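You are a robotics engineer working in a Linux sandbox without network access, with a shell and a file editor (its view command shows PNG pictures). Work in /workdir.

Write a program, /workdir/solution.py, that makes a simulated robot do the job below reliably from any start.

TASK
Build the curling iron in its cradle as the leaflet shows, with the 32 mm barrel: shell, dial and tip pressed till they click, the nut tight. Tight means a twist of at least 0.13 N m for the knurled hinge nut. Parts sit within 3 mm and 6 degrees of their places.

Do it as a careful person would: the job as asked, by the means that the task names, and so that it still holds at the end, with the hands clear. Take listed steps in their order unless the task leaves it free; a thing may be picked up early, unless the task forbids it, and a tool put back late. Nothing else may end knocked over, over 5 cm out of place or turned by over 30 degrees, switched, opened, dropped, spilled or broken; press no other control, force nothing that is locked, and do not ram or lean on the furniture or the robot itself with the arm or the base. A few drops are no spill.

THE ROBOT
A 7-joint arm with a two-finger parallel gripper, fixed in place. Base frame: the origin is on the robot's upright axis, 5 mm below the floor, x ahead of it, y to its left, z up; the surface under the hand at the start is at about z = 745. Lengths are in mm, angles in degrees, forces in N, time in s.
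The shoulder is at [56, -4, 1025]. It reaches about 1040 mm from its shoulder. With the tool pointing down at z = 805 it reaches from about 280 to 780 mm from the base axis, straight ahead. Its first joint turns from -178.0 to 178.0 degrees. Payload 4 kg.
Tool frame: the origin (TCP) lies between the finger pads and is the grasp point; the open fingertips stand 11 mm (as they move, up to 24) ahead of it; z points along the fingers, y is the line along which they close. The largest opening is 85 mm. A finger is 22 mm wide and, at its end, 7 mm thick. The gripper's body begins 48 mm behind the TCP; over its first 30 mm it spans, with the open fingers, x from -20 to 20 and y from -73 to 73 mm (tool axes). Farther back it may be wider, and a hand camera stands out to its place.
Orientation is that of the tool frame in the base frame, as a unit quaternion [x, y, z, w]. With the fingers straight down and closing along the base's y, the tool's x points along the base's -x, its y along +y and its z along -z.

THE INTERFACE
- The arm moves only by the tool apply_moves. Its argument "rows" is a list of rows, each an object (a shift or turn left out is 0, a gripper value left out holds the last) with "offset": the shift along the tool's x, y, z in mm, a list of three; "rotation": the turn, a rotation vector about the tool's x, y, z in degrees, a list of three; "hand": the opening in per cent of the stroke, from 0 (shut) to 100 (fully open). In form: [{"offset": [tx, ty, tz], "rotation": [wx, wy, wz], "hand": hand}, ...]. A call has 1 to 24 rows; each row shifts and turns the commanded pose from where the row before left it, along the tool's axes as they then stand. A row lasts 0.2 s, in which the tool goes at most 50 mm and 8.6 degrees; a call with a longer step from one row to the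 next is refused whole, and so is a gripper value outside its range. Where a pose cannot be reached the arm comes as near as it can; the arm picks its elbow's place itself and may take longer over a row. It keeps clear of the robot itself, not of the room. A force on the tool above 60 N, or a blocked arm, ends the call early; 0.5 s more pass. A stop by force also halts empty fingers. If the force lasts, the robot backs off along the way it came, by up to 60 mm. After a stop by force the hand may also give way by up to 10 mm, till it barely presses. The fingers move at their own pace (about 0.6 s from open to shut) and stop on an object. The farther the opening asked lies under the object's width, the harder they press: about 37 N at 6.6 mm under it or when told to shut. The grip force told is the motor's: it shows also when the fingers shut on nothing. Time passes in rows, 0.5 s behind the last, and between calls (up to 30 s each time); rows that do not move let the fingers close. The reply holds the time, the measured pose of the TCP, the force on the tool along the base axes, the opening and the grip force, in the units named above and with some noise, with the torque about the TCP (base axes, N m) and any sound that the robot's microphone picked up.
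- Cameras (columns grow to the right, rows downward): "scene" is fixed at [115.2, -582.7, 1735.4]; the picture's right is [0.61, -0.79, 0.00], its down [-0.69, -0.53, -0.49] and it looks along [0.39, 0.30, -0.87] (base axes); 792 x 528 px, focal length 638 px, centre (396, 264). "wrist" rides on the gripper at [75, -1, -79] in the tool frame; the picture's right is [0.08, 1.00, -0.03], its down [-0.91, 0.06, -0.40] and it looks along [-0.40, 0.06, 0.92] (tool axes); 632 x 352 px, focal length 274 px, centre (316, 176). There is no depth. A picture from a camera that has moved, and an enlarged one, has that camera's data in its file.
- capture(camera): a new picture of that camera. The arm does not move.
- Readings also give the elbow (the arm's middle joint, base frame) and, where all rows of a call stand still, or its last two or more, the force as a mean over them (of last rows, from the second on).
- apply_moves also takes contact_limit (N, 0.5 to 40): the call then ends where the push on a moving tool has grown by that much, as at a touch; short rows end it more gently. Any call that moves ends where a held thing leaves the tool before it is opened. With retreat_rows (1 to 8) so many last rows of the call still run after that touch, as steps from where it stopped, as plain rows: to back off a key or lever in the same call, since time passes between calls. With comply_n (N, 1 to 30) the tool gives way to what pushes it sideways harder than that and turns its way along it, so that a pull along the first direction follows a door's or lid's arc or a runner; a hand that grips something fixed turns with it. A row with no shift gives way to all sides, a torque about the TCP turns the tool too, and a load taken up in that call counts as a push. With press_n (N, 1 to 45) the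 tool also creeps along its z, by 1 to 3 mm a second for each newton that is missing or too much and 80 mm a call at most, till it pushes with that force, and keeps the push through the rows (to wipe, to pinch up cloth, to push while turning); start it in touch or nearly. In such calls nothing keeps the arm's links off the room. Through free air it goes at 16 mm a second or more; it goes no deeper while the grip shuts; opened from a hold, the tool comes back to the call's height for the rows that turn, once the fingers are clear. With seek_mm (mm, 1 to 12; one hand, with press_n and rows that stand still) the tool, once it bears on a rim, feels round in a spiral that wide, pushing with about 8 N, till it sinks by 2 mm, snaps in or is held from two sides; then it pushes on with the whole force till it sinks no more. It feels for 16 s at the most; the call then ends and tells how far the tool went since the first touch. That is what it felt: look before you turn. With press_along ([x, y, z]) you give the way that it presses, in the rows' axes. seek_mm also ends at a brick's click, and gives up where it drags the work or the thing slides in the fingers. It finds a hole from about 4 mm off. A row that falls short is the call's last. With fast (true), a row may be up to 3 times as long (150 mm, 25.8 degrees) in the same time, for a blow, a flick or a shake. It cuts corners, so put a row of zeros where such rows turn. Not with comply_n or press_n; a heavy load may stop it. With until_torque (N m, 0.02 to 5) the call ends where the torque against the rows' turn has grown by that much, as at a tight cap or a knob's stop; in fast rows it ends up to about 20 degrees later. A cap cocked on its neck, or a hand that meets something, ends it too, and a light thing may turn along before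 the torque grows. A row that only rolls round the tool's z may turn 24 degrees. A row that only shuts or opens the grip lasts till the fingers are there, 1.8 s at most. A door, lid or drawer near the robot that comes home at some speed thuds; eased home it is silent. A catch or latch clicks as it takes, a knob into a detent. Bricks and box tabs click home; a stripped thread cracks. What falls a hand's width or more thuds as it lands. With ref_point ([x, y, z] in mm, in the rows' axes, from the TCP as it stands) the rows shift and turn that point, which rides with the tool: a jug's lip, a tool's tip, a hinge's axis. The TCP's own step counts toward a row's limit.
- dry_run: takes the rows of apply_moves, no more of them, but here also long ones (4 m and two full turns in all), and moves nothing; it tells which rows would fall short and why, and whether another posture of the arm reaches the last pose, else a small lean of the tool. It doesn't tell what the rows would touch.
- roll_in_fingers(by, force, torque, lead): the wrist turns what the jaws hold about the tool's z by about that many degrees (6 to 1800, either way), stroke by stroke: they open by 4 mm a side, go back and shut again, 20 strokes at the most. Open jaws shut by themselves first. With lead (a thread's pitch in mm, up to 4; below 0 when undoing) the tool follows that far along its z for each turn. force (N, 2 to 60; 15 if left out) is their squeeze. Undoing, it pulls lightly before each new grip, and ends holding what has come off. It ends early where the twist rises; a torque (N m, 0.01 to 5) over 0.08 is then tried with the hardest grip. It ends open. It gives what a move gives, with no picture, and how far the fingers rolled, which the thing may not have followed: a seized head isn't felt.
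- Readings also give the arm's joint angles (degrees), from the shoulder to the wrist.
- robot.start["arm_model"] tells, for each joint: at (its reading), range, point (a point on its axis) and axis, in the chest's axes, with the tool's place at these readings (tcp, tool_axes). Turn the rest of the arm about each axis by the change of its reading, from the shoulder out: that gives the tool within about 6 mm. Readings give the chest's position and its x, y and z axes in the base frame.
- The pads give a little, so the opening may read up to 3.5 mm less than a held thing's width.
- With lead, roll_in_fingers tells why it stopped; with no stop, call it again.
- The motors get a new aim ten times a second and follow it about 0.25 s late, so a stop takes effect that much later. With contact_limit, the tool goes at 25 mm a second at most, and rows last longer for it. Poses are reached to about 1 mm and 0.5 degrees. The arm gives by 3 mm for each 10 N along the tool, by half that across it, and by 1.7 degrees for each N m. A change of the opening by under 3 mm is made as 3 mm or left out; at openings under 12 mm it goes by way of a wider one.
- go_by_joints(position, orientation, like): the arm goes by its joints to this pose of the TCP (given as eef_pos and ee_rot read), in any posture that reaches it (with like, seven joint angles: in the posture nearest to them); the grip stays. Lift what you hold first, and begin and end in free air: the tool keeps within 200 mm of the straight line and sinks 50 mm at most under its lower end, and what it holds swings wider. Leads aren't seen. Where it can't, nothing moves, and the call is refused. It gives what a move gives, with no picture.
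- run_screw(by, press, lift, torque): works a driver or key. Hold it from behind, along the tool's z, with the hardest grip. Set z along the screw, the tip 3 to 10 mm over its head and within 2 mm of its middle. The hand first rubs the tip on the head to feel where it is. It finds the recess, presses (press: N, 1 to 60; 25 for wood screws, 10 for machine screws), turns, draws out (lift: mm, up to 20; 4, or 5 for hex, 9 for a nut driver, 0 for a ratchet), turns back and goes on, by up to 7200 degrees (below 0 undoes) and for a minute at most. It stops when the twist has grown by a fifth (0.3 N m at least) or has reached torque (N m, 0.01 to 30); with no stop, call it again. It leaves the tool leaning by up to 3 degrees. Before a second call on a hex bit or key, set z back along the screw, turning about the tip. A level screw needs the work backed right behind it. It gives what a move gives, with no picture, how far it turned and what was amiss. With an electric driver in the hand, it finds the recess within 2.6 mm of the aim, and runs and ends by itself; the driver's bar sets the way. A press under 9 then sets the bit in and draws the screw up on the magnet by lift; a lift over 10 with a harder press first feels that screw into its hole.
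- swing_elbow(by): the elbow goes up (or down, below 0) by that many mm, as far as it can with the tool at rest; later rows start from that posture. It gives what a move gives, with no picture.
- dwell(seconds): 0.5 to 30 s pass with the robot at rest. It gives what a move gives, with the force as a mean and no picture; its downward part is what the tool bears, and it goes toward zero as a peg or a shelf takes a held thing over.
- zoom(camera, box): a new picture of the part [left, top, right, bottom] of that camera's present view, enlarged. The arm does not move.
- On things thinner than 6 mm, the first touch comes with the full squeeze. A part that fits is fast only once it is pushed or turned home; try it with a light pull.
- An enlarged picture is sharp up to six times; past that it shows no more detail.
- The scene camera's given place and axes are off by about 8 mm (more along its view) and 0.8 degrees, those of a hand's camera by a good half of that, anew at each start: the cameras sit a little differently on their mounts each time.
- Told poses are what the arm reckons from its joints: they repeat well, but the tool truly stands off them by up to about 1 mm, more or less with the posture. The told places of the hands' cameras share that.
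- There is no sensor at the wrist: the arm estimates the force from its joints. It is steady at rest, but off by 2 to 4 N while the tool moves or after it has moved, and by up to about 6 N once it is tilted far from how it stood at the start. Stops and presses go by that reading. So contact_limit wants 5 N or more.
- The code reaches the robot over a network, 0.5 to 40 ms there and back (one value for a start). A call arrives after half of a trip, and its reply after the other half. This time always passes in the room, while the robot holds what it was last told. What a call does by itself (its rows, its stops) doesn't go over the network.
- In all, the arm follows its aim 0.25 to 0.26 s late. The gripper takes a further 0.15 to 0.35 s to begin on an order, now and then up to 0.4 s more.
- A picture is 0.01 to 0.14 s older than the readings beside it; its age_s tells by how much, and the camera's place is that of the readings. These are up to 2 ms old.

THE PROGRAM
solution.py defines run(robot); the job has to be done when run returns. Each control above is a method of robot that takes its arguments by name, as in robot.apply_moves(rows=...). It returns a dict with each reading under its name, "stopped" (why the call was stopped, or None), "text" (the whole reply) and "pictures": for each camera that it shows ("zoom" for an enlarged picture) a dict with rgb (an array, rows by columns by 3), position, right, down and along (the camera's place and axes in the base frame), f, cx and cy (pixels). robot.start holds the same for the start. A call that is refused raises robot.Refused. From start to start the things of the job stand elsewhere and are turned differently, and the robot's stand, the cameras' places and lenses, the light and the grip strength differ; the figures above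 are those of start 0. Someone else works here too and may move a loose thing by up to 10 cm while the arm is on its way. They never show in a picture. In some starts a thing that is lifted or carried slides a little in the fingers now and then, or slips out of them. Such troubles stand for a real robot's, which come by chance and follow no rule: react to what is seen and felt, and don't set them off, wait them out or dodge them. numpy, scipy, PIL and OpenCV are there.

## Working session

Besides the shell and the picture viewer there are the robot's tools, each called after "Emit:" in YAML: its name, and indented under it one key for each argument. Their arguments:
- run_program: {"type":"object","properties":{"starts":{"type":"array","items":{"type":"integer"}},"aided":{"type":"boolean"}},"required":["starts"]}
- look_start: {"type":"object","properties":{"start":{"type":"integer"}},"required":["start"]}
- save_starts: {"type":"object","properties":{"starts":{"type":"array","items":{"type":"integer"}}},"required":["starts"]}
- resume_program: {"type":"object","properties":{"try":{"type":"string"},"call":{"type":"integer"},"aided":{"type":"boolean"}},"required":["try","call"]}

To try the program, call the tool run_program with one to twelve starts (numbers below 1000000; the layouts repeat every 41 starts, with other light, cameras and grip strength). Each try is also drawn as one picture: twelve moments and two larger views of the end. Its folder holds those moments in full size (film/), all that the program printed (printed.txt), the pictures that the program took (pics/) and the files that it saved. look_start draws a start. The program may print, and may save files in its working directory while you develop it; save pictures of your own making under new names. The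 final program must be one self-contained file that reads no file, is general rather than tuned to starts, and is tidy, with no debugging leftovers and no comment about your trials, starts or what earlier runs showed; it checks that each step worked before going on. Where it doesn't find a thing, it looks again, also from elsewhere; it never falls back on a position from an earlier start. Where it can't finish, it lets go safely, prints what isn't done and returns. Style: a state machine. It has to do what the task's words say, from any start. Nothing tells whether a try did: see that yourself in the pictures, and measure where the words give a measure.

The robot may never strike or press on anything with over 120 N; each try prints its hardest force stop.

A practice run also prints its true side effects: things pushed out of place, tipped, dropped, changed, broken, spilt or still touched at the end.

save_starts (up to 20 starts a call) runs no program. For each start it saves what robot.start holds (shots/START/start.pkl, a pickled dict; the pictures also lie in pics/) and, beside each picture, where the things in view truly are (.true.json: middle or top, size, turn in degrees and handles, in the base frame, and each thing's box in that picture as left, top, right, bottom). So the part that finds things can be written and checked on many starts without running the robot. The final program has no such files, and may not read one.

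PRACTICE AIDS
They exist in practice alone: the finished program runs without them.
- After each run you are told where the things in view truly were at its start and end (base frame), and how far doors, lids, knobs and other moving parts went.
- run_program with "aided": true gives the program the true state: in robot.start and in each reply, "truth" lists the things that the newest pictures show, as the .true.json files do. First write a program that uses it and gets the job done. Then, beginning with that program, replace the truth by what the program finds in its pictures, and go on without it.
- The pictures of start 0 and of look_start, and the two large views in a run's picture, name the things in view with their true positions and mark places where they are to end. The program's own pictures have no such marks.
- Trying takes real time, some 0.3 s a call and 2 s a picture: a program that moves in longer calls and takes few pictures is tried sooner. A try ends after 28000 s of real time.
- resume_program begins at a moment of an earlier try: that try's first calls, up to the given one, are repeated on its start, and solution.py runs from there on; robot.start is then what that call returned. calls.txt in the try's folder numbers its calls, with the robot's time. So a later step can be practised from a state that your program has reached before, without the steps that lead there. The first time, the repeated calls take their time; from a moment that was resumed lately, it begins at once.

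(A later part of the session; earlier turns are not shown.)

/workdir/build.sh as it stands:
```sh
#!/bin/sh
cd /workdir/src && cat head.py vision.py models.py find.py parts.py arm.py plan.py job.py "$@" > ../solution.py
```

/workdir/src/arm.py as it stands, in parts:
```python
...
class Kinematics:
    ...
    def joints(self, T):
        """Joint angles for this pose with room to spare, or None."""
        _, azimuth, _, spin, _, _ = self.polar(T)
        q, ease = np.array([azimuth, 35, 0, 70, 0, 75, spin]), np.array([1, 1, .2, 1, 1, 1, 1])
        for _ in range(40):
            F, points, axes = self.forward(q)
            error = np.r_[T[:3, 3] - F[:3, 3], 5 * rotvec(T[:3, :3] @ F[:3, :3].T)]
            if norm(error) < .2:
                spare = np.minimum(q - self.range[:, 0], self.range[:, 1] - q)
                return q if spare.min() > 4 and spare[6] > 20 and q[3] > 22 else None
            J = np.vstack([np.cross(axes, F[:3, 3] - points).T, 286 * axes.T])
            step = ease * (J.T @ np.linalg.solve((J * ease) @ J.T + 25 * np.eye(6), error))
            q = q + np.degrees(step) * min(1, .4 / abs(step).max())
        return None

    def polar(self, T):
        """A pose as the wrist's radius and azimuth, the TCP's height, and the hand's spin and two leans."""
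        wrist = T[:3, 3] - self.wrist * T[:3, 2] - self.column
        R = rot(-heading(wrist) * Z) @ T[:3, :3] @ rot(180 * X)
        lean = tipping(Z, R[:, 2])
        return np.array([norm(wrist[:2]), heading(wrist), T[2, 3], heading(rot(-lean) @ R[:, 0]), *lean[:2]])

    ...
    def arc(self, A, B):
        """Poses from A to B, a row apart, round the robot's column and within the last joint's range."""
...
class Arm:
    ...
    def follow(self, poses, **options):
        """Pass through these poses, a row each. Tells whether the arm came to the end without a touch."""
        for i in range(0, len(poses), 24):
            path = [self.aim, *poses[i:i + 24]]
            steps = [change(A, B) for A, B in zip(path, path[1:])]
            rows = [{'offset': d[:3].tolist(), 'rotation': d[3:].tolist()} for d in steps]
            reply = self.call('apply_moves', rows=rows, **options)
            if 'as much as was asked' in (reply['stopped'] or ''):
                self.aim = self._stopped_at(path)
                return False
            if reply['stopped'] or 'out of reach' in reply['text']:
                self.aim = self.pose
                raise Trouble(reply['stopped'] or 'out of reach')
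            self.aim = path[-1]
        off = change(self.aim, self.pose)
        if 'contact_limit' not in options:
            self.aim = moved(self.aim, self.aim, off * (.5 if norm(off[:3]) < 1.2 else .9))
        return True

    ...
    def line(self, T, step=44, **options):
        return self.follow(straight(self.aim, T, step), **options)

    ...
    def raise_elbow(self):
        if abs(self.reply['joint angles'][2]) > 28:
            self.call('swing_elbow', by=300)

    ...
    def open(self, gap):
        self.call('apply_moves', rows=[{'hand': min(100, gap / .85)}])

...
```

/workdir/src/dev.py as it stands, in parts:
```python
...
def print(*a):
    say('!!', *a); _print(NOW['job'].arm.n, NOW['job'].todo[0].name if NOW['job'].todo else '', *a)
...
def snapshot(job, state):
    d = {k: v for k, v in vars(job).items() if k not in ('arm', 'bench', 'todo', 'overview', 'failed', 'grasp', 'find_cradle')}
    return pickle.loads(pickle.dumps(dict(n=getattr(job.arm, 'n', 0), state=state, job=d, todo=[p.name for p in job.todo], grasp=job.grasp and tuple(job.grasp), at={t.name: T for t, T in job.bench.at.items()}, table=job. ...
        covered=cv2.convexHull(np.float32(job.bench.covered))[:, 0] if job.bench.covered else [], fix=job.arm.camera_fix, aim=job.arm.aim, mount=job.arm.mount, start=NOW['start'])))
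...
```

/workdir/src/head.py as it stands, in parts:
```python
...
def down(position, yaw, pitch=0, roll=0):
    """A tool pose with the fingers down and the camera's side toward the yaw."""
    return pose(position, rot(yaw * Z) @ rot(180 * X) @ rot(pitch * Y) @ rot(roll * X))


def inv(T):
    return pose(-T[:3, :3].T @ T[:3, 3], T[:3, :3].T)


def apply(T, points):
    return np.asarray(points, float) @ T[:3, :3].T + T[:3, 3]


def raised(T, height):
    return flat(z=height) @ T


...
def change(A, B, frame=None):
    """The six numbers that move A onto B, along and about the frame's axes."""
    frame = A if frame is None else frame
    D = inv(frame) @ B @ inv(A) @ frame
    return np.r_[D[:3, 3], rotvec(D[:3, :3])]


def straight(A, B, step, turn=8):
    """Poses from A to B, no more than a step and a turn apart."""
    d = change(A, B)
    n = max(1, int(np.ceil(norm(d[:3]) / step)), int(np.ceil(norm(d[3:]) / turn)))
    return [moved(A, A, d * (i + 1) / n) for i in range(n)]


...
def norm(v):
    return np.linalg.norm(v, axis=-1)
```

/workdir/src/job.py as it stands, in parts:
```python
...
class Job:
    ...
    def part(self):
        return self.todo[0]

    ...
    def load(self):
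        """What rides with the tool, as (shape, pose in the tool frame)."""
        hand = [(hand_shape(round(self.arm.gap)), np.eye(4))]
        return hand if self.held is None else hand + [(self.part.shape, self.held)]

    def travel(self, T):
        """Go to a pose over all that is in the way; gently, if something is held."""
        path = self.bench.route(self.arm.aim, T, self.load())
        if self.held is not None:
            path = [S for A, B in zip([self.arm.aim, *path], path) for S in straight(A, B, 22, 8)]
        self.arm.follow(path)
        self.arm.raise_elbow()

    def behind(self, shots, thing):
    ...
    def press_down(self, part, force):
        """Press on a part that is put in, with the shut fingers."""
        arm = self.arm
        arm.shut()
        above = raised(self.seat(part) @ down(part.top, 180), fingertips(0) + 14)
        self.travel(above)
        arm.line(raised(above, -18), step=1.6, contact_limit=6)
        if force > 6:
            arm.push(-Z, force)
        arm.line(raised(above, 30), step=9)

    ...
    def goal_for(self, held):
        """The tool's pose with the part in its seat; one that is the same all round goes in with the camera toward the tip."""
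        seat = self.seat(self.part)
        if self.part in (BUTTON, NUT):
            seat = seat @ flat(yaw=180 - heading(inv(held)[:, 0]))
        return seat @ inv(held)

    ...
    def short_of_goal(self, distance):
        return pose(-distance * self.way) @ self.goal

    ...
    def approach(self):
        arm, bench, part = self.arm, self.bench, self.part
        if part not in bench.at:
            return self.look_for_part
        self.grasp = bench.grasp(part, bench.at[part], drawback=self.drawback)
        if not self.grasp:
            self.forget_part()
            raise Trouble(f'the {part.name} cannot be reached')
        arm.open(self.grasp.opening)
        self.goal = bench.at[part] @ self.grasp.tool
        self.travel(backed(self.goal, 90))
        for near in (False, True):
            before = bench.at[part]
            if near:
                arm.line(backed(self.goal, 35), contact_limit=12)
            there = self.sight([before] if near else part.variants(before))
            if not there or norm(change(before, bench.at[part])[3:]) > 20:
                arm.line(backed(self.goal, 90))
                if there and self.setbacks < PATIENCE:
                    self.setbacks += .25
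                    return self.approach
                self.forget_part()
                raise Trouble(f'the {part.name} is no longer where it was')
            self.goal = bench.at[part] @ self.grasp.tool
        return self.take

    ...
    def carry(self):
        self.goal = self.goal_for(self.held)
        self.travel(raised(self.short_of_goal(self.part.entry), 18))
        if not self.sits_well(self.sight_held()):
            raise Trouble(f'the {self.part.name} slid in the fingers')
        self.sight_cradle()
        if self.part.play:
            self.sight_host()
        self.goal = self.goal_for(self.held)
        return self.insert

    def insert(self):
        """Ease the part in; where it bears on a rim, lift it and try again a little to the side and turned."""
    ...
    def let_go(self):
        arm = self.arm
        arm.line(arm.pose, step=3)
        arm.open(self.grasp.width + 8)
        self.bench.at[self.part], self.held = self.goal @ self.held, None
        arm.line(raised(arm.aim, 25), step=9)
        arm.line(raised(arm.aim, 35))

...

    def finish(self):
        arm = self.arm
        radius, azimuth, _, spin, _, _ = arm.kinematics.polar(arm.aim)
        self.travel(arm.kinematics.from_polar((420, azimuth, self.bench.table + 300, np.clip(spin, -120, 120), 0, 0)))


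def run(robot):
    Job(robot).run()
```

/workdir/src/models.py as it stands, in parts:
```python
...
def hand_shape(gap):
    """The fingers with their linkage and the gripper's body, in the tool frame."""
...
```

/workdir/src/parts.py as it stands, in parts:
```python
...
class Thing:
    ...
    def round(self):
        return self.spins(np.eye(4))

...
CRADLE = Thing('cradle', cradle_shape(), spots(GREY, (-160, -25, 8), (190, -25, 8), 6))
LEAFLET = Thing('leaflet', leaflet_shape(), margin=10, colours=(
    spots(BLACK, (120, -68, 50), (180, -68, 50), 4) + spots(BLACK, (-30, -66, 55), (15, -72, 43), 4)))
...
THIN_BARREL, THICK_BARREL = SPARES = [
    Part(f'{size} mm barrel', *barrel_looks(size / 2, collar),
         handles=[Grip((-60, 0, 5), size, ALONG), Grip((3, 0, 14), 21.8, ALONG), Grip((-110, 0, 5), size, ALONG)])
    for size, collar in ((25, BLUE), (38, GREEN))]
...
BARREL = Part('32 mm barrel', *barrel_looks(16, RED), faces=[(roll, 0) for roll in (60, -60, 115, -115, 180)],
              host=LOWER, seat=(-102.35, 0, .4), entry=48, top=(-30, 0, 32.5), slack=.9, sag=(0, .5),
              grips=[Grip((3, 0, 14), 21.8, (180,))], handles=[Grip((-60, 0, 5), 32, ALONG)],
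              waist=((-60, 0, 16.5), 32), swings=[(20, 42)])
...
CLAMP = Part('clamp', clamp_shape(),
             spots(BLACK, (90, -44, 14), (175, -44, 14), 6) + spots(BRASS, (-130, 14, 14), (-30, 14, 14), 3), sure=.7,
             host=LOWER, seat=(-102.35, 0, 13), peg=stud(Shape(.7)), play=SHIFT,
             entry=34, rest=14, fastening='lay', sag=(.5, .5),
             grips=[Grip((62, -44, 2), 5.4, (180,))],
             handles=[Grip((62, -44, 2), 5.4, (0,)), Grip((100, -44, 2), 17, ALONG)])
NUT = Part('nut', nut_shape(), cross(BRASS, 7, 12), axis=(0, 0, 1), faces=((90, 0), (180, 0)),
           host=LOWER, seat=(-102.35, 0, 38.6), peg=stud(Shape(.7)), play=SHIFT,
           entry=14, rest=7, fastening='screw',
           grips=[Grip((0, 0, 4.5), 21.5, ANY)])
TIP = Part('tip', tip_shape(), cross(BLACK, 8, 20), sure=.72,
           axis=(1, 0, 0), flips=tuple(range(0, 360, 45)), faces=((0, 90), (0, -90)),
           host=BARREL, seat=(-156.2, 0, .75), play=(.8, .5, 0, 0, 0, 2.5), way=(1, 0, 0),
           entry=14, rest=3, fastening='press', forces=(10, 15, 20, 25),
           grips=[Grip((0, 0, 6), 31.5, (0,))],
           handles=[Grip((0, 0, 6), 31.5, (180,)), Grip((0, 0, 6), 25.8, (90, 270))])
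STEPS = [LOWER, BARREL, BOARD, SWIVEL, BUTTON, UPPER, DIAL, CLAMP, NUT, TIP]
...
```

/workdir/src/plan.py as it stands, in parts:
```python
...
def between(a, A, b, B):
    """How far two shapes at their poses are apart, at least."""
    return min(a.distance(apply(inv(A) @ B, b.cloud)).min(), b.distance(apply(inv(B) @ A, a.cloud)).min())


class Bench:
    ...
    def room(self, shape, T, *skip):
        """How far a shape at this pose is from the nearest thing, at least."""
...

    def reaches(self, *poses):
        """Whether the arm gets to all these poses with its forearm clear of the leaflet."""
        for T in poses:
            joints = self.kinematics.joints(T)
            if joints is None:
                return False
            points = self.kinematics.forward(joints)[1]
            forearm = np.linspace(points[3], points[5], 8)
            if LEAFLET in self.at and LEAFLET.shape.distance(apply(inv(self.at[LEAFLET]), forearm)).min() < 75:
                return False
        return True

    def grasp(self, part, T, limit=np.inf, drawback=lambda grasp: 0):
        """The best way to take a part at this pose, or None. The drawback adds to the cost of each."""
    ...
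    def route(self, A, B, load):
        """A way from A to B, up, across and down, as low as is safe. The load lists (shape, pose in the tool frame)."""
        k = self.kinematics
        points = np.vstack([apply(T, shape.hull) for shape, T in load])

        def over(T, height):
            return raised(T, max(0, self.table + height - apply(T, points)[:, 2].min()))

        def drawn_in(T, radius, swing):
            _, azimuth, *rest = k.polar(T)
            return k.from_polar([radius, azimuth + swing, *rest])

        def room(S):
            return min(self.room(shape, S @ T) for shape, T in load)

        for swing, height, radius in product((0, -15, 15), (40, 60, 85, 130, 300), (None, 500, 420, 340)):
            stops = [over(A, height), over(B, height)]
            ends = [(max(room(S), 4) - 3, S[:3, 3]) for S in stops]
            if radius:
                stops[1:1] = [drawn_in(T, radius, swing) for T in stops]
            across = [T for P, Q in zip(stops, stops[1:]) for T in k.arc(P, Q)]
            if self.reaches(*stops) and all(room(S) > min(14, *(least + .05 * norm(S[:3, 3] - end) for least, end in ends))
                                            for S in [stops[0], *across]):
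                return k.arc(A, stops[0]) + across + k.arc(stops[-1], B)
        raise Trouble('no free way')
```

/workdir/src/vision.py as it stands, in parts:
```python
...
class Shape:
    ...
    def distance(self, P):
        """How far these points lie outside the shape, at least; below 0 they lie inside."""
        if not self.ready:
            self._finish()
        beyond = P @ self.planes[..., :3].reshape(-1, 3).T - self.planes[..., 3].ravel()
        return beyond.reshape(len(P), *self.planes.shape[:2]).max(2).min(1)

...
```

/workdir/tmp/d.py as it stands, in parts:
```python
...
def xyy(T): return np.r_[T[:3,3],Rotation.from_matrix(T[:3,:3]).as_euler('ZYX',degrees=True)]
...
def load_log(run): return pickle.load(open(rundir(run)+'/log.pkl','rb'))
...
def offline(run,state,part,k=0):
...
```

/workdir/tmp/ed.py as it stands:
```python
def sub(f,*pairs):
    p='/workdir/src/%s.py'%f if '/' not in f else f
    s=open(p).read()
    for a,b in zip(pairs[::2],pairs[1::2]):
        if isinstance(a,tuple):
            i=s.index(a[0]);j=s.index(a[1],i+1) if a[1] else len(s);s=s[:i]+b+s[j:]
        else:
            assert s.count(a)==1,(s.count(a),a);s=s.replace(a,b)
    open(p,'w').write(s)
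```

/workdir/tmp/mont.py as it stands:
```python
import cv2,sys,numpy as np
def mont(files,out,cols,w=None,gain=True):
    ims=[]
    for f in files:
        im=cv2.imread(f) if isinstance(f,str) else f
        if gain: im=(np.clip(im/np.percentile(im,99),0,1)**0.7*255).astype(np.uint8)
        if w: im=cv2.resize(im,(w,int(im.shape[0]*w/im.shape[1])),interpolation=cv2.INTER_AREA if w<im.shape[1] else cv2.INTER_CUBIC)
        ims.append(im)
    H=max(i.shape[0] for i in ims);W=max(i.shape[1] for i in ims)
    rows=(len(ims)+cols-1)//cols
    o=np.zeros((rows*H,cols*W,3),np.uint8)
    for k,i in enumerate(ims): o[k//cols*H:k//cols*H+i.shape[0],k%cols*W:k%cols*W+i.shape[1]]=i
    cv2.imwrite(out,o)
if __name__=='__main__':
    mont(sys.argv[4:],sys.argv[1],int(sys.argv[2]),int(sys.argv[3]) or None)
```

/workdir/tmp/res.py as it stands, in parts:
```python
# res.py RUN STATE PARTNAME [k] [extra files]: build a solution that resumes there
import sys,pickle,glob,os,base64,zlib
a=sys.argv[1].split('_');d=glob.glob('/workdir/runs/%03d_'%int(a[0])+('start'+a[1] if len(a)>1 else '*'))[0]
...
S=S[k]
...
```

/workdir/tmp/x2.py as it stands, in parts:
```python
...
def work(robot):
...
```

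```bash
cd /workdir && cat tmp/lg.sh; grep -n "CARRY clamp" runs/050_start125/log.txt; awk '/CARRY clamp/{f=1} f' runs/050_start125/log.txt | head -90 | cut -c1-220
```

```text
#!/bin/sh
# lg.sh RUN_START 'from regex' N
d=$(echo $1 | sed 's/_/_start/'); awk "/$2/{f=1} f" /workdir/runs/$d/log.txt | head -${3:-30} | sed 's/stopped in row/r/; s/apply //; s/  */ /g' | cut -c1-150
204:529 t643 cpu54 CARRY clamp 
529 t643 cpu54 CARRY clamp 
   #103 sight_held clamp 3 0.91 [ 0.03 -0.06  0.07  0.07 -0.02 -0.07]
   #104 sight_held clamp 3 0.94 [-0.05 -0.55 -0.64  0.17 -0.66  0.03]
   #105 sight_cradle cradle 1 0.96 [-0.06  0.01  0.08  0.    0.   -0.03]
   #106 sight_host peg clamp 1 1.00 [ 0.65  0.13  0.   -0.    0.   -0.  ]
536 t646 cpu54 INSERT clamp 
      542 apply 6 err [-0.25  0.15 11.3 ] rot [-0.2 -0.  -0.2] F [-1.6, 0.5, -0.9] gap 5.5  
542 t655 cpu54 LAY clamp 
   #107 sight_held clamp 3 0.93 [ 0.2  -0.08 -0.27 -0.09  0.18 -0.09]
   #108 sight_held clamp 3 0.93 [-0.19  0.17 -0.5  -1.13 -0.78 -0.02]
      547 apply 6 err [-0.23 -0.15  0.4 ] rot [-0.2 -0.  -0.3] F [-3.6, 1.5, 1.1] gap 5.5 stopped in row 12 
547 t659 cpu54 RELEASE clamp 
551 t663 cpu54 CHECK clamp 
   #109 sight_cradle cradle 1 0.98 [-0.02 -0.02  0.11  0.   -0.    0.02]
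   #110 sight_built clamp 6 0.93 [ 0.1   0.75  0.94  0.95 -0.19 -0.83]
   #111 sight_built clamp 6 0.93 [ 0.1   0.75  0.92  0.96 -0.2  -0.83]
563 t672 cpu55 INSPECT nut 
563 t672 cpu55 APPROACH nut 
   #112 sight nut 1 0.99 [-0.01  0.08  0.01  0.   -0.    0.  ]
   #113 sight nut 1 0.97 [-0.13 -0.32 -0.01 -0.   -0.   -0.  ]
570 t681 cpu56 TAKE nut polar [561. -20. 766.  20.   0.  -0.] final True opening 36 width 21.5
      574 apply   F [-0.94, -0.41, 0.78] gap 22.9  
   #114 sight_held nut 1 0.99 [0.17 0.05 0.   0.   0.   0.  ]
   #115 sight_held nut 1 1.00 [ 1.53  0.09 -0.93 -0.    2.53  0.  ]
577 t687 cpu56 CARRY nut 
   #116 sight_held nut 1 0.99 [-0.02 -0.    0.    0.    0.   -0.  ]
   #117 sight_held nut 1 1.00 [ 1.42  0.05 -1.05 -0.    2.25  0.  ]
   #118 sight_cradle cradle 1 1.00 [ 0.13  0.22 -0.12 -0.   -0.   -0.02]
   #119 sight_host peg nut 1 1.00 [0.02 0.04 0.   0.   0.   0.  ]
582 t692 cpu56 INSERT nut 
      587 apply 6 err [ 0.1  -0.44  6.02] rot [ 0.1 -0.1 -0.1] F [-1.5, 0.6, 6.0] gap 22.9  
587 t698 cpu56 SCREW nut 
      588 roll_  err [-1.03  0.31  4.22] rot [ 0.3  0.2 60.3] F [-3.34, 0.85, 0.25] gap 34.5  fingers rolled: 1020.0 | strokes: 6
      589 roll_  err [-0.52  0.03  3.92] rot [ 0.7  0.2 60.3] F [-2.89, 0.16, -0.21] gap 34.5  fingers rolled: 720.0 | strokes: 5
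      590 roll_  err [-0.77 -1.08  3.42] rot [  -0.2    0.8 -125.4] F [-2.48, -0.12, -0.24] gap 34.5 the twist at the wrist rose to the torque asked for fingers rolled: 399.0 | strokes: 5
      591 roll_  err [-0.96 -1.29  3.52] rot [  -0.1    0.7 -133.9] F [-1.5, 0.39, -2.3] gap 33.9 the twist at the wrist rose to the torque asked for fingers rolled: 2.0 | strokes: 2
591 t886 cpu56 RELEASE nut 
595 t889 cpu56 CHECK nut 
   #120 sight_cradle cradle 1 0.97 [-0.12  0.04  0.04  0.   -0.    0.05]
   #121 sight_built nut 2 1.00 [-0.25 -0.11  0.75  1.27  0.54 -0.  ]
   #122 sight_built nut 2 0.99 [-0.25 -0.13  0.74  1.24  0.62 -0.  ]
603 t897 cpu57 INSPECT 38 mm barrel 
603 t897 cpu57 APPROACH 38 mm barrel 
   #123 sight 38 mm barrel 3 0.99 [-0.09 -0.22  0.08 -0.   -0.    0.05]
   #124 sight 38 mm barrel 3 1.00 [ 0.11 -0.14  0.1  -0.   -0.   -0.  ]
615 t908 cpu57 TAKE 38 mm barrel polar [ 576.   30.  765. -134.   -0.    0.] final False opening 52 width 38
      621 apply   F [-3.56, -0.4, 0.47] gap 37.7  
621 t915 cpu57 SHIFT_ASIDE 38 mm barrel 
624 t919 cpu57 APPROACH tip 
   #125 sight tip 1 1.00 [ 0.27 -0.26  0.05  0.    0.    0.  ]
   #126 sight tip 1 0.99 [-0.51 -0.13  0.1   0.    0.   -0.03]
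631 t927 cpu57 TAKE tip polar [ 533.   57.  767. -133.    0.   -0.] final True opening 46 width 31.5
      638 apply   F [-2.76, -0.71, -0.38] gap 30.7  
   #127 sight_held tip 1 1.00 [ 0.27  0.12 -0.    0.    0.    0.02]
   #128 sight_held tip 1 0.99 [ 1.18  0.01 -1.39  0.   -0.52  0.02]
641 t937 cpu58 CARRY tip 
   #129 sight_held tip 1 0.96 [ 0.01  0.01 -0.   -0.    0.    0.  ]
   #130 sight_held tip 1 0.97 [ 0.95 -0.1  -1.42  0.   -0.51  0.01]
   #131 sight_cradle cradle 1 0.99 [-0.17 -0.07  0.04  0.    0.   -0.02]
   #132 sight_host 32 mm barrel 3 0.84 [-1.77  0.64  0.   -0.    0.   -2.26]
649 t946 cpu58 INSERT tip 
      654 apply 6 err [-10.68  -0.02   0.66] rot [-0.1  0.1 -0.2] F [-2.1, 1.4, -0.8] gap 30.7 stopped in row 9 
      659 apply 6 err [-10.78   0.07   0.66] rot [-0.1  0.1  0.5] F [-1.3, 2.8, 0.0] gap 30.7 stopped in row 7 
      662 apply 6 err [-10.69   0.28  -0.34] rot [-0.1  0.4  0.1] F [-0.8, 1.6, -0.2] gap 30.7 stopped in row 7 
      669 apply 6 err [-10.58   0.08  -0.04] rot [0.2 0.3 0.1] F [-2.2, 1.4, -0.6] gap 30.7 stopped in row 8 
      672 apply 6 err [-10.58   0.08   1.06] rot [-0.4  0.2  0.5] F [-1.7, 1.1, 0.4] gap 30.7 stopped in row 8 
      679 apply 6 err [-10.91   0.67  -0.94] rot [ 0.  -0.2  0.3] F [-2.1, 0.5, 1.3] gap 30.7 stopped in row 7 
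      682 apply 6 err [-10.84  -0.83   0.16] rot [0.2 0.2 0.1] F [-2.5, 1.3, -0.9] gap 30.7 stopped in row 9 
      685 apply 6 err [-10.4    0.49   0.66] rot [0.2 0.5 0.5] F [-1.9, 0.4, -1.2] gap 30.7 stopped in row 8 
      690 apply 6 err [-10.42   0.99   1.46] rot [0.2 0.4 0.5] F [-3.5, 1.1, -0.3] gap 30.7 stopped in row 8 
      694 apply 6 err [-10.62   0.88   0.36] rot [0.2 0.2 0.5] F [-1.3, 0.1, -1.2] gap 30.7 stopped in row 8 
      698 apply 6 err [-10.58  -0.02  -0.54] rot [0.2 0.1 0.5] F [-4.4, 1.2, 1.0] gap 30.7 stopped in row 9 
      703 apply 6 err [-10.54  -0.72   0.66] rot [-0.   0.5  0.5] F [-3.0, 1.3, -0.7] gap 30.7 stopped in row 7 
      706 apply 6 err [-10.51   0.69  -0.84] rot [-0.2  0.1  0.3] F [-2.1, 1.9, 0.5] gap 30.7 stopped in row 7 
      710 apply 6 err [-10.53  -1.01  -0.04] rot [-0.1  0.1 -0.2] F [-2.3, 2.4, -0.1] gap 30.7 stopped in row 7 
      715 apply 6 err [-10.43  -0.91  -0.84] rot [0.2 0.  0.1] F [-1.4, 2.3, -0.7] gap 30.7 stopped in row 7 
      721 apply 6 err [-10.4    0.39  -0.94] rot [-0.4  0.2 -0.2] F [-3.2, 1.1, -0.8] gap 30.7 stopped in row 7 
      726 apply 6 err [0.57 1.31 0.56] rot [ 0.2  0.2 -0.2] F [0.0, 2.7, 0.2] gap 30.7  heard: snap
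726 t1025 cpu58 PRESS tip 
726 t1025 cpu58 STRAIGHTEN tip 
727 t1028 cpu58 RELEASE tip 
731 t1032 cpu58 CHECK tip 
   #133 sight_cradle cradle 1 0.92 [ 0.17  0.24 -0.3   0.   -0.    0.02]
   #134 sight_built tip 2 0.58 [-1.69  0.82 -0.45 -0.07  3.83 -4.55]
   #135 sight_built tip 2 0.95 [ 1.28  4.17 -0.9  -0.02 -1.04 -0.91]
739 t1040 cpu58 INSPECT  
   #136 sight_cradle cradle 1 0.80 [ 0.21 -0.56 -0.11  0.   -0.   -0.02]
   #137 sight_built upper shell 4 0.53 [ 0.54 -0.21 -2.53  0.21 -2.04  0.69]
   #138 sight_built upper shell 4 0.65 [ 1.67 -3.15 -7.6   0.33 -0.31 -0.4 ]
   #139 sight_cradle cradle 1 0.83 [-0.1   0.19  0.18  0.    0.   -0.02]
```

View /workdir/runs/050_start125/film.png

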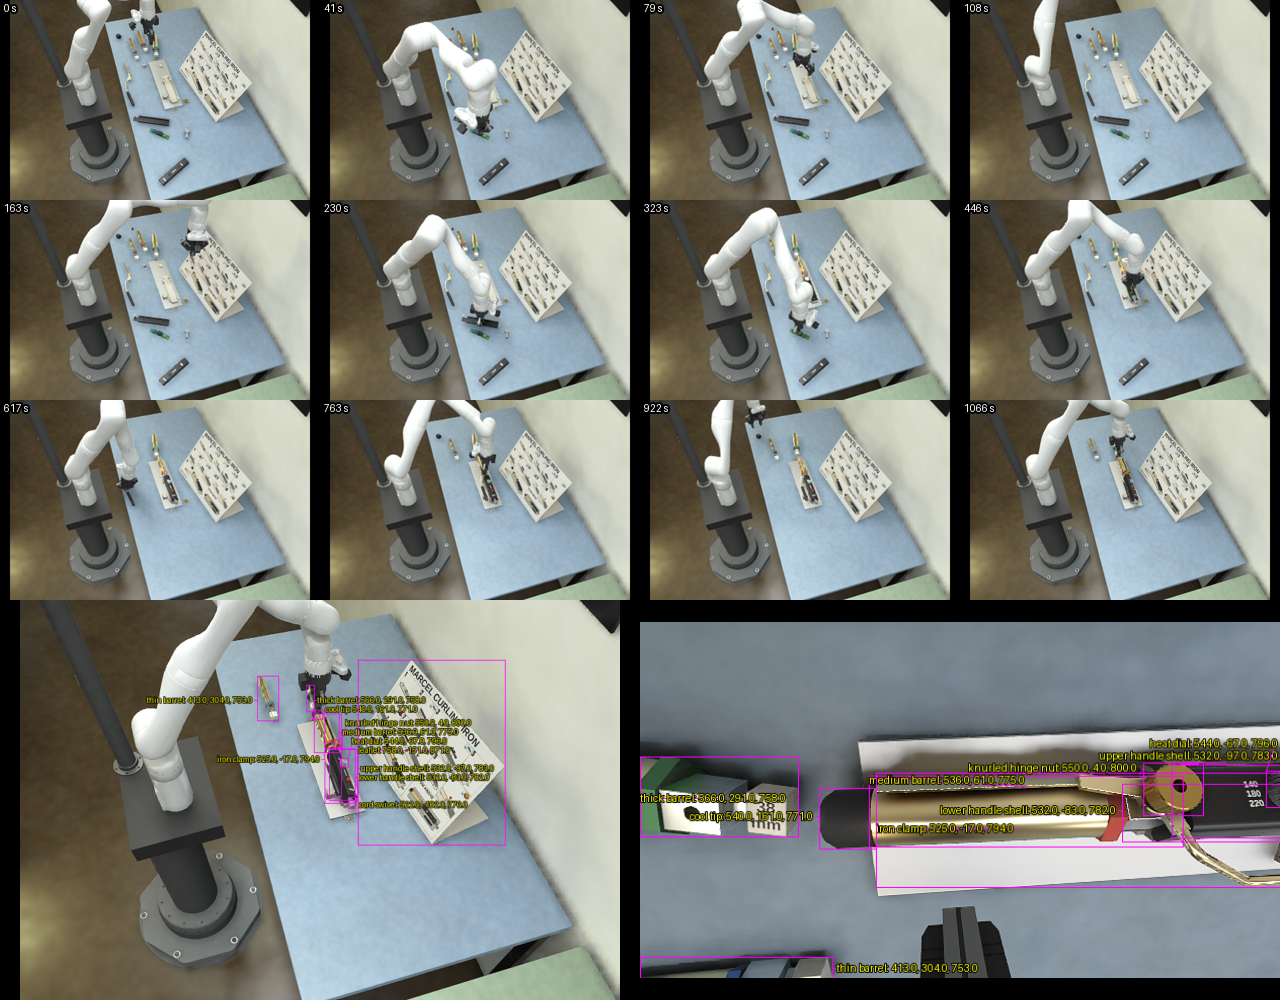

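```bash
cd /workdir && cat > tmp/q32.py <<'EOF'
exec(open('/workdir/tmp/d.py').read())
run=sys.argv[1];L=load_log(run);lo=int(sys.argv[2]);last={}
for i,e in enumerate(L):
    if i<lo: continue
    out=[]
    for t in e['truth'] or []:
        v=(tuple(t['centre']),t['yaw'],t['tilt'])
        if last.get(t['name'])!=v and any(k in t['name'] for k in sys.argv[3].split(',')): out.append((t['name'][-6:],*v));last[t['name']]=v
    if out: print(i,e['tag'],e['name'],out)
EOF
python3 tmp/q32.py 050_125 108 lower,medium,clamp,nut,tip; cat tmp/v.py; W=640 python3 tmp/v.py 050_125 132
```

```text
108 sight_held clamp [(' shell', (526.0, -83.0, 780.0), -93.0, 0), ('barrel', (534.0, 60.0, 773.0), -93.0, 90), (' clamp', (513.0, -16.0, 793.0), -93.0, 0), ('ge nut', (588.0, -192.0, 745.0), -18.0, 0), ('ol tip', (348.0, 448.0, 754.0), -143.0, 90)]
109 sight_cradle cradle [('barrel', (534.0, 60.0, 773.0), -99.0, 90), (' clamp', (513.0, -16.0, 782.0), -94.0, 1)]
114 sight_held nut [('ge nut', (588.0, -192.0, 771.0), -18.0, 0)]
116 sight_held nut [('ge nut', (530.0, 5.0, 833.0), 69.0, 0)]
120 sight_cradle cradle [('barrel', (533.0, 61.0, 773.0), -99.0, 90), (' clamp', (513.0, -16.0, 782.0), -93.0, 0), ('ge nut', (530.0, 5.0, 801.0), 70.0, 0)]
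127 sight_held tip [('ol tip', (347.0, 448.0, 779.0), 19.0, 90)]
129 sight_held tip [(' shell', (526.0, -83.0, 780.0), -93.0, 2), ('barrel', (537.0, 62.0, 773.0), 3.0, 90), (' clamp', (514.0, -16.0, 783.0), -94.0, 1), ('ge nut', (532.0, 5.0, 802.0), 70.0, 2), ('ol tip', (538.0, 171.0, 794.0), 55.0, 91)]
132 sight_host 32 mm barrel [('ol tip', (538.0, 171.0, 794.0), 54.0, 91)]
133 sight_cradle cradle [(' shell', (532.0, -83.0, 782.0), -93.0, 37), ('barrel', (536.0, 61.0, 775.0), 0.0, 92), (' clamp', (525.0, -17.0, 794.0), -94.0, 36), ('ge nut', (550.0, 4.0, 800.0), 73.0, 37), ('ol tip', (540.0, 161.0, 771.0), 71.0, 91)]
# v.py run pattern... [run pattern...]: overlays of logged fits
exec(open('/workdir/tmp/d.py').read())
ims=[]
for a in sys.argv[1:]:
    if re.fullmatch(r'\d\d\d_\d+',a): run=a;L=load_log(run);continue
    if re.fullmatch(r'[\d,]+',a): a='^('+a.replace(',','|')+'):'
    for i,e in enumerate(L):
        key='%d:%s:%s'%(i,e['name'],e['tag'])
        if re.search(a,key):
            for m in e['shots']:
                s=load_shot(run,m);s.hiders+=[(BY[n].shape,K) for n,K in e['hiders']]
                ims.append(label(overlay(s,[(SH[e['name']],e['T'])]),run+' '+key+' %.2f'%e['share']))
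print(len(ims));mont(ims[:12],'/workdir/tmp/a.png',3 if len(ims)>4 else 2,gain=False,w=int(os.environ.get('W',0)) or None)
3
```

View /workdir/tmp/a.png

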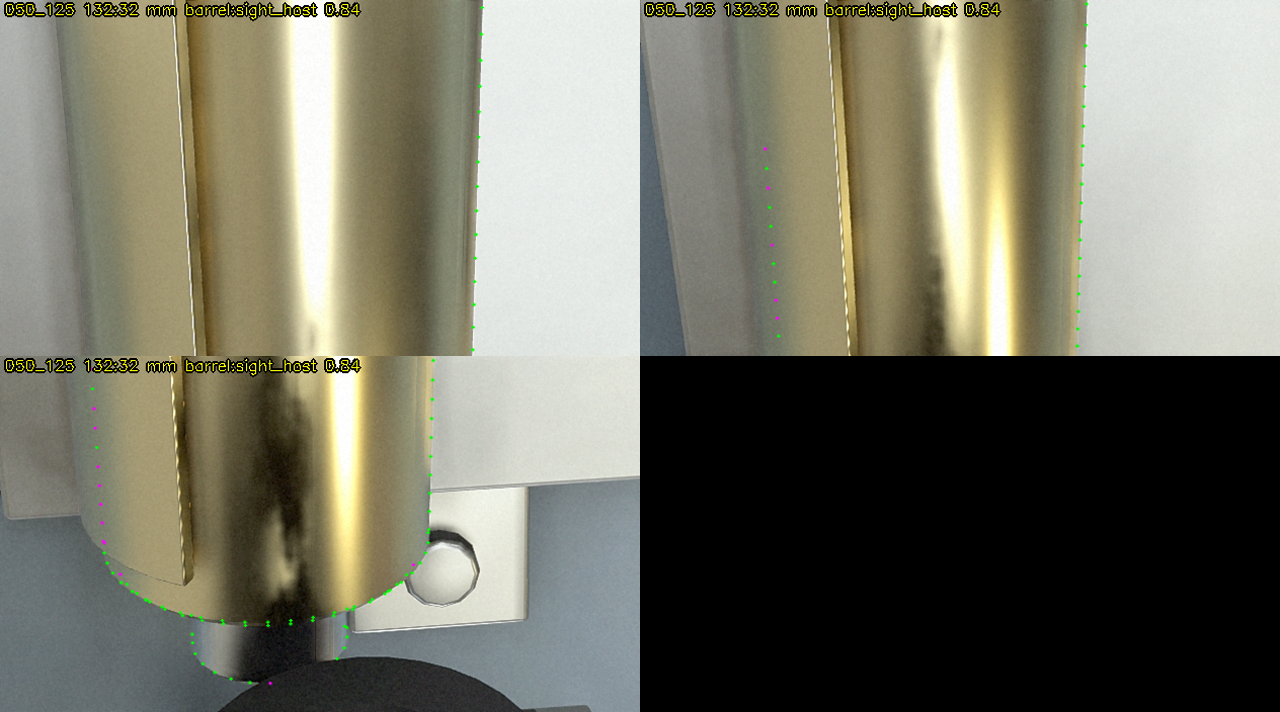

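```bash
cd /workdir && cat > tmp/q33.py <<'EOF'
exec(open('/workdir/tmp/d.py').read())
L=load_log('050_125')
for i in range(120,133):
    print(i,L[i]['tag'],[(t['name'][:6],t['centre'],t['tilt']) for t in L[i]['truth'] if 'barrel' in t['name'] or 'lower' in t['name']])
for st,p in (('take','38 mm'),('shift_aside','38 mm'),('approach','tip'),('carry','tip'),('insert','tip')):
    j=offline('050_125',st,p);b=j.bench
    C=inv(b.at[CRADLE])
    print(st,'aim in cradle',xyy(C@j.arm.aim).round(1),'goal',xyy(C@j.goal).round(1))
    if THICK_BARREL in b.at: print('  thick',xyy(C@b.at[THICK_BARREL]).round(1),'dist to barrel',between(THICK_BARREL.shape,b.at[THICK_BARREL],BARREL.shape,b.at[BARREL]))
    for t in (BARREL,CLAMP,NUT): print('  ',t.name,round(between(hand_shape(j.grasp.opening),j.goal,t.shape,b.at[t]),1),end='')
    print()
EOF
python3 tmp/q33.py; sed -n '595,650p' runs/050_start125/calls.txt | awk '{printf "%s ", $0} END {print ""}' | sed 's/apply_moves/mv/g'
```

```text
120 sight_cradle [('lower ', [526.0, -83.0, 780.0], 0), ('medium', [533.0, 61.0, 773.0], 90), ('thick ', [559.0, 283.0, 758.0], 90), ('thin b', [413.0, 304.0, 753.0], 90)]
121 sight_built [('lower ', [526.0, -83.0, 780.0], 0), ('medium', [533.0, 61.0, 773.0], 90), ('thick ', [559.0, 283.0, 758.0], 90), ('thin b', [413.0, 304.0, 753.0], 90)]
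122 sight_built [('lower ', [526.0, -83.0, 780.0], 0), ('medium', [533.0, 61.0, 773.0], 90), ('thick ', [559.0, 283.0, 758.0], 90), ('thin b', [413.0, 304.0, 753.0], 90)]
123 sight [('lower ', [526.0, -83.0, 780.0], 0), ('medium', [533.0, 61.0, 773.0], 90), ('thick ', [559.0, 283.0, 758.0], 90), ('thin b', [413.0, 304.0, 753.0], 90)]
124 sight [('lower ', [526.0, -83.0, 780.0], 0), ('medium', [533.0, 61.0, 773.0], 90), ('thick ', [559.0, 283.0, 758.0], 90), ('thin b', [413.0, 304.0, 753.0], 90)]
125 sight [('lower ', [526.0, -83.0, 780.0], 0), ('medium', [533.0, 61.0, 773.0], 90), ('thin b', [413.0, 304.0, 753.0], 90), ('thick ', [566.0, 291.0, 758.0], 90)]
126 sight [('lower ', [526.0, -83.0, 780.0], 0), ('medium', [533.0, 61.0, 773.0], 90), ('thin b', [413.0, 304.0, 753.0], 90), ('thick ', [566.0, 291.0, 758.0], 90)]
127 sight_held [('lower ', [526.0, -83.0, 780.0], 0), ('medium', [533.0, 61.0, 773.0], 90), ('thin b', [413.0, 304.0, 753.0], 90), ('thick ', [566.0, 291.0, 758.0], 90)]
128 sight_held [('lower ', [526.0, -83.0, 780.0], 0), ('medium', [533.0, 61.0, 773.0], 90), ('thin b', [413.0, 304.0, 753.0], 90), ('thick ', [566.0, 291.0, 758.0], 90)]
129 sight_held [('lower ', [526.0, -83.0, 780.0], 2), ('medium', [537.0, 62.0, 773.0], 90), ('thick ', [566.0, 291.0, 758.0], 90), ('thin b', [413.0, 304.0, 753.0], 90)]
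130 sight_held [('lower ', [526.0, -83.0, 780.0], 2), ('medium', [537.0, 62.0, 773.0], 90), ('thick ', [566.0, 291.0, 758.0], 90), ('thin b', [413.0, 304.0, 753.0], 90)]
131 sight_cradle [('lower ', [526.0, -83.0, 780.0], 2), ('medium', [537.0, 62.0, 773.0], 90), ('thick ', [566.0, 291.0, 758.0], 90), ('thin b', [413.0, 304.0, 753.0], 90)]
132 sight_host [('lower ', [526.0, -83.0, 780.0], 2), ('medium', [537.0, 62.0, 773.0], 90), ('thick ', [566.0, 291.0, 758.0], 90), ('thin b', [413.0, 304.0, 753.0], 90)]
take aim in cradle [-300.    16.1   61.9  -11.2   -0.   180. ] goal [-299.9   15.9   27.   -11.2   -0.   180. ]
  thick [-241.1    4.2   -0.   -11.2   -0.    -0. ] dist to barrel 26.16372607968121
   32 mm barrel 67.3   clamp 50.0   nut 165.4
shift_aside aim in cradle [-299.9   15.9   27.   -11.2   -0.   180. ] goal [-299.9   15.9   27.   -11.2   -0.   180. ]
   32 mm barrel 67.3   clamp 50.0   nut 165.4
approach aim in cradle [-308.8   23.6   98.   -11.2    0.1 -179.9] goal [-299.9   15.9   27.   -11.2   -0.   180. ]
  thick [-250.3   12.4   -0.2  -11.2   -0.    -0. ] dist to barrel 36.23192101098809
   32 mm barrel 67.3   clamp 50.0   nut 165.4
carry aim in cradle [-452.1 -203.4   54.    16.8    0.1 -179.9] goal [-452.1 -203.    28.8   16.7    0.   180. ]
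  thick [-250.3   12.4   -0.2  -11.2   -0.    -0. ] dist to barrel 36.23192101098809
   32 mm barrel 187.9   clamp 188.5   nut 360.1
insert aim in cradle [-183.7    0.1   68.5   -0.4   -0.7 -180. ] goal [-173.6    8.1   46.6   -2.4    0.   180. ]
  thick [-250.1   12.4   -0.3  -11.2   -0.    -0. ] dist to barrel 34.029223136601345
   32 mm barrel 6.3   clamp 7.7   nut 67.2
595 889.4 s mv 596 890.5 s mv 597 892.6 s mv 598 893.7 s dwell 599 893.7 s capture 600 893.8 s zoom 601 895.5 s mv 602 896.6 s dwell 603 896.7 s zoom 604 898.1 s mv 605 901.7 s mv 606 903.2 s swing_elbow 607 904.4 s dwell 608 904.4 s zoom 609 904.4 s zoom 610 904.4 s zoom 611 907.2 s mv 612 908.4 s dwell 613 908.4 s zoom 614 908.4 s zoom 615 908.4 s zoom 616 909.2 s mv 617 909.9 s mv 618 910.6 s mv 619 911.4 s mv 620 913.1 s mv 621 914.7 s mv 622 916.2 s mv 623 917.3 s mv 624 918.6 s mv 625 919.6 s mv 626 922.1 s mv 627 923.2 s dwell 628 923.2 s zoom 629 926.3 s mv 630 927.4 s dwell 631 927.4 s zoom 632 928.2 s mv 633 928.9 s mv 634 929.6 s mv 635 930.3 s mv 636 931.0 s mv 637 932.9 s mv 638 934.7 s mv 639 935.6 s mv 640 936.8 s dwell 641 936.8 s zoom 642 942.2 s mv 643 944.8 s mv 644 945.9 s dwell 645 945.9 s zoom 646 946.0 s capture 647 946.0 s zoom 648 946.0 s zoom 649 946.0 s zoom 650 946.8 s mv 
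```

```bash
cd /workdir && cat > tmp/q34.py <<'EOF'
exec(open('/workdir/tmp/d.py').read())
j=offline('050_126','carry','tip');b=j.bench;k=b.kinematics
A=j.arm.aim
print(k.polar(A),[k.joints(raised(A,h)) for h in (-25,0,20,65)], k.joints(j.goal))
E={}
for d in sorted(glob.glob('runs/050*')+glob.glob('runs/045*')):
    run=os.path.basename(d).replace('_start','_')
    for p in STEPS:
        try: j=offline(run,'carry',p.name,-1);j2=offline(run,'insert',p.name,-1)
        except IndexError: continue
        j.goal=j.goal_for(j.held);H=raised(j.short_of_goal(p.entry),18)
        E.setdefault(p.name,[]).append(norm((j2.arm.aim-H)[:3,3]))
for n,v in E.items(): print(n,np.round(v,1))
EOF
python3 tmp/q34.py; tmp/lg.sh 050_126 'APPROACH tip' 12
```

```text
[ 544.09   18.13  785.8  -155.2     0.05    0.06] [None, None, None, None] [  18.     50.13    0.     85.3    -0.     44.57 -154.94]
lower shell [0.3 0.5 0.4 0.2 1.2 0.4 0.3 1.2 0.5 0.3 0.2 0.5 0.5 0.2 0.4 0.5]
32 mm barrel [0.4 0.5 0.5 1.5 0.3 0.3 0.5 0.4 0.2 0.4 0.3 0.6 0.3 0.1 0.2 1.5]
board [0.3 0.4 0.5 0.5 0.3 1.1 0.5 2.1 1.1 0.4 0.3 1.4 0.4 0.2 0.3 0.2]
swivel [1.4 0.4 0.5 0.2 1.5 2.4 0.5 1.7 1.3 1.1 0.4 0.4 1.5 0.5 0.5 0.5]
button [0.4 0.1 0.3 0.3 2.  1.5 2.1 0.3 1.7 0.3 3.2 1.1 1.4 0.4 1.1 1.1]
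upper shell [0.2 1.8 0.6 0.4 1.4 1.8 2.3 0.5 0.5 0.4 0.5 0.2 0.5 0.6 1.1 0.3]
dial [0.4 1.8 0.6 0.4 0.1 0.4 0.5 0.1 0.5 0.3 1.7 1.6 0.5 1.4 1.2 0.5]
clamp [1.4 0.2 0.5 0.3 0.2 0.2 0.3 0.5 0.3 0.4 0.4 0.3 0.2 0.3 0.3 0.4]
nut [0.3 1.6 1.6 0.5 0.3 0.4 1.6 0.5 0.6 0.1 0.5 0.6 0.5 0.2 0.4]
tip [0.4 0.5 0.4 0.4 1.1 1.3 0.4 4.6 0.2 0.3 1.1 1.4 0.4 0.4]
591 t870 cpu54 APPROACH tip 
 #124 sight tip 1 0.97 [-0.05 -0.47 0.06 -0. -0. -0.07]
 #125 sight tip 1 0.95 [ 0.17 -0.09 0.08 -0. 0. 0.02]
599 t882 cpu54 TAKE tip polar [ 544. 18. 761. -155. 0. -0.] final True opening 46 width 31.5
 606 F [0.41, 2.17, -2.06] gap 30.8 
 #126 sight_held tip 1 1.00 [ 0.03 0.37 -0. 0. -0. 0. ]
 #127 sight_held tip 1 1.00 [ 0.34 0.36 -0.58 0. -0.31 -0.02]
609 t891 cpu55 CARRY tip 
!! carry: no free way
609 t891 cpu55 RECOVER tip 
609 t891 cpu55 SET_DOWN tip 
!! set_down: no free way
```

```bash
cd /workdir && cat > tmp/e14.py <<'EOF'
import sys; sys.path.insert(0,'/workdir/tmp')
from ed import sub
sub('arm',
'''        """Joint angles for this pose with room to spare, or None."""''','''        """Joint angles for this pose, or None."""''',
'''                spare = np.minimum(q - self.range[:, 0], self.range[:, 1] - q)
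                return q if spare.min() > 4 and spare[6] > 20 and q[3] > 22 else None
''','''                return q
''',
'''    def polar(self, T):''','''    def spare(self, joints):
        """By how much these angles are within the range that is comfortable to work in."""
        left = np.minimum(joints - self.range[:, 0], self.range[:, 1] - joints)
        return min(left.min() - 4, (left[6] - 20) / 4, (joints[3] - 22) / 3)

    def polar(self, T):''')
sub('plan',
'''    def reaches(self, *poses):
        """Whether the arm gets to all these poses with its forearm clear of the leaflet."""''',
'''    def reaches(self, *poses, barely=False):
        """Whether the arm gets to all these poses, with ease or barely, and with its forearm clear of the leaflet."""''',
'''            if joints is None:
''','''            if joints is None or self.kinematics.spare(joints) < -3 * barely:
''',
'''            if LEAFLET in self.at and LEAFLET.shape.distance(apply(inv(self.at[LEAFLET]), forearm)).min() < 75:
                return False
''','''            if LEAFLET in self.at:
                if LEAFLET.shape.distance(apply(inv(self.at[LEAFLET]), forearm)).min() < 75 - 10 * barely:
                    return False
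''',
'''        """A way from A to B, up, across and down, as low as is safe. The load lists (shape, pose in the tool frame)."""''',
'''        """A way from A to B, as low as is safe, in two legs: up and across, and down.

        The load lists (shape, pose in the tool frame).
        """''',
'''            if self.reaches(*stops) and all(room(S) > min(14, *(least + .05 * norm(S[:3, 3] - end) for least, end in ends))
                                            for S in [stops[0], *across]):
                return k.arc(A, stops[0]) + across + k.arc(stops[-1], B)
''','''            if self.reaches(*stops, barely=True) and all(
                    room(S) > min(14, *(least + .05 * norm(S[:3, 3] - end) for least, end in ends))
                    for S in [stops[0], *across]):
                return k.arc(A, stops[0]) + across, k.arc(stops[-1], B)
''')
sub('job',
'''        path = self.bench.route(self.arm.aim, T, self.load())
        if self.held is not None:
            path = [S for A, B in zip([self.arm.aim, *path], path) for S in straight(A, B, 22, 8)]
        self.arm.follow(path)
        self.arm.raise_elbow()
''','''        arm = self.arm
        for path in self.bench.route(arm.aim, T, self.load()):
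            if self.held is not None:
                path = [S for A, B in zip([arm.aim, *path], path) for S in straight(A, B, 22, 8)]
            if norm(change(arm.aim, path[-1])) > 1:
                arm.follow(path)
        arm.raise_elbow()
''',
'''[3:]) > 20:
                arm.line(backed''','''[3:]) > 12:
                arm.line(backed''',
'''        self.travel(raised(self.short_of_goal(self.part.entry), 18))''',
'''        self.travel(raised(self.short_of_goal(self.part.entry), 30 if self.part is TIP else 18))''',
'''    def finish(self):
        arm = self.arm
''','''    def finish(self):
        """Draw back from the work. What is still held is first lowered till it rests."""
        arm = self.arm
        if self.held is not None:
            arm.line(raised(arm.aim, self.bench.table - arm.aim[2, 3]), step=4, contact_limit=7)
            self.goal = arm.pose
            self.let_go()
''')
sub('dev',"'grasp', 'find_cradle')","'grasp', 'find_cradle', 'faults')")
EOF
python3 tmp/e14.py && python3 tmp/res.py 050_125 approach tip
```

```text
050_start125 624
```

Emit:
resume_program:
  try: "050_start125"
  call: 624
  aided: true

```text
start 125: the program ran to its end; ended at 1001 s after 90 calls; force stops 0; side effects: none; picture: runs/051_start125/film.png
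truly, at the start (base frame, mm): lower handle shell middle [357.0, -253.0, 763.0], turned -27.0 degrees; medium barrel middle [485.0, 352.0, 755.0], turned 91.0 degrees; control board middle [376.0, -341.0, 756.0], turned -44.0 degrees; cord swivel middle [512.0, -389.0, 747.0], turned -114.0 degrees; iron clamp middle [307.0, 35.0, 752.0], turned -85.0 degrees; upper handle shell middle [376.0, -559.0, 747.0], turned -157.0 degrees; heat dial middle [439.0, 143.0, 745.0], turned -97.0 degrees; knurled hinge nut middle [588.0, -192.0, 745.0], turned -18.0 degrees; cool tip middle [348.0, 448.0, 754.0], turned -143.0 degrees; thin barrel middle [413.0, 304.0, 753.0], turned 89.0 degrees; thick barrel middle [559.0, 283.0, 758.0], turned 70.0 degrees; leaflet middle [758.0, -151.0, 871.0], turned -82.0 degrees
truly, at the end (base frame, mm): lower handle shell middle [526.0, -84.0, 780.0], turned -93.0 degrees; medium barrel middle [533.0, 60.0, 773.0], turned -179.0 degrees; cord swivel middle [522.0, -183.0, 772.0], turned -92.0 degrees; power button middle [525.0, -128.0, 785.0], turned -72.0 degrees; iron clamp middle [513.0, -16.0, 782.0], turned -93.0 degrees; upper handle shell middle [526.0, -98.0, 781.0], turned -93.0 degrees; heat dial middle [528.0, -68.0, 797.0], turned -93.0 degrees; knurled hinge nut middle [530.0, 4.0, 801.0], turned 70.0 degrees; leaflet middle [758.0, -151.0, 871.0], turned -82.0 degrees
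714  The curling iron is built.
cpu 4
```

```bash
cd /workdir && ./build.sh dev.py
```

```text
(no output)
```

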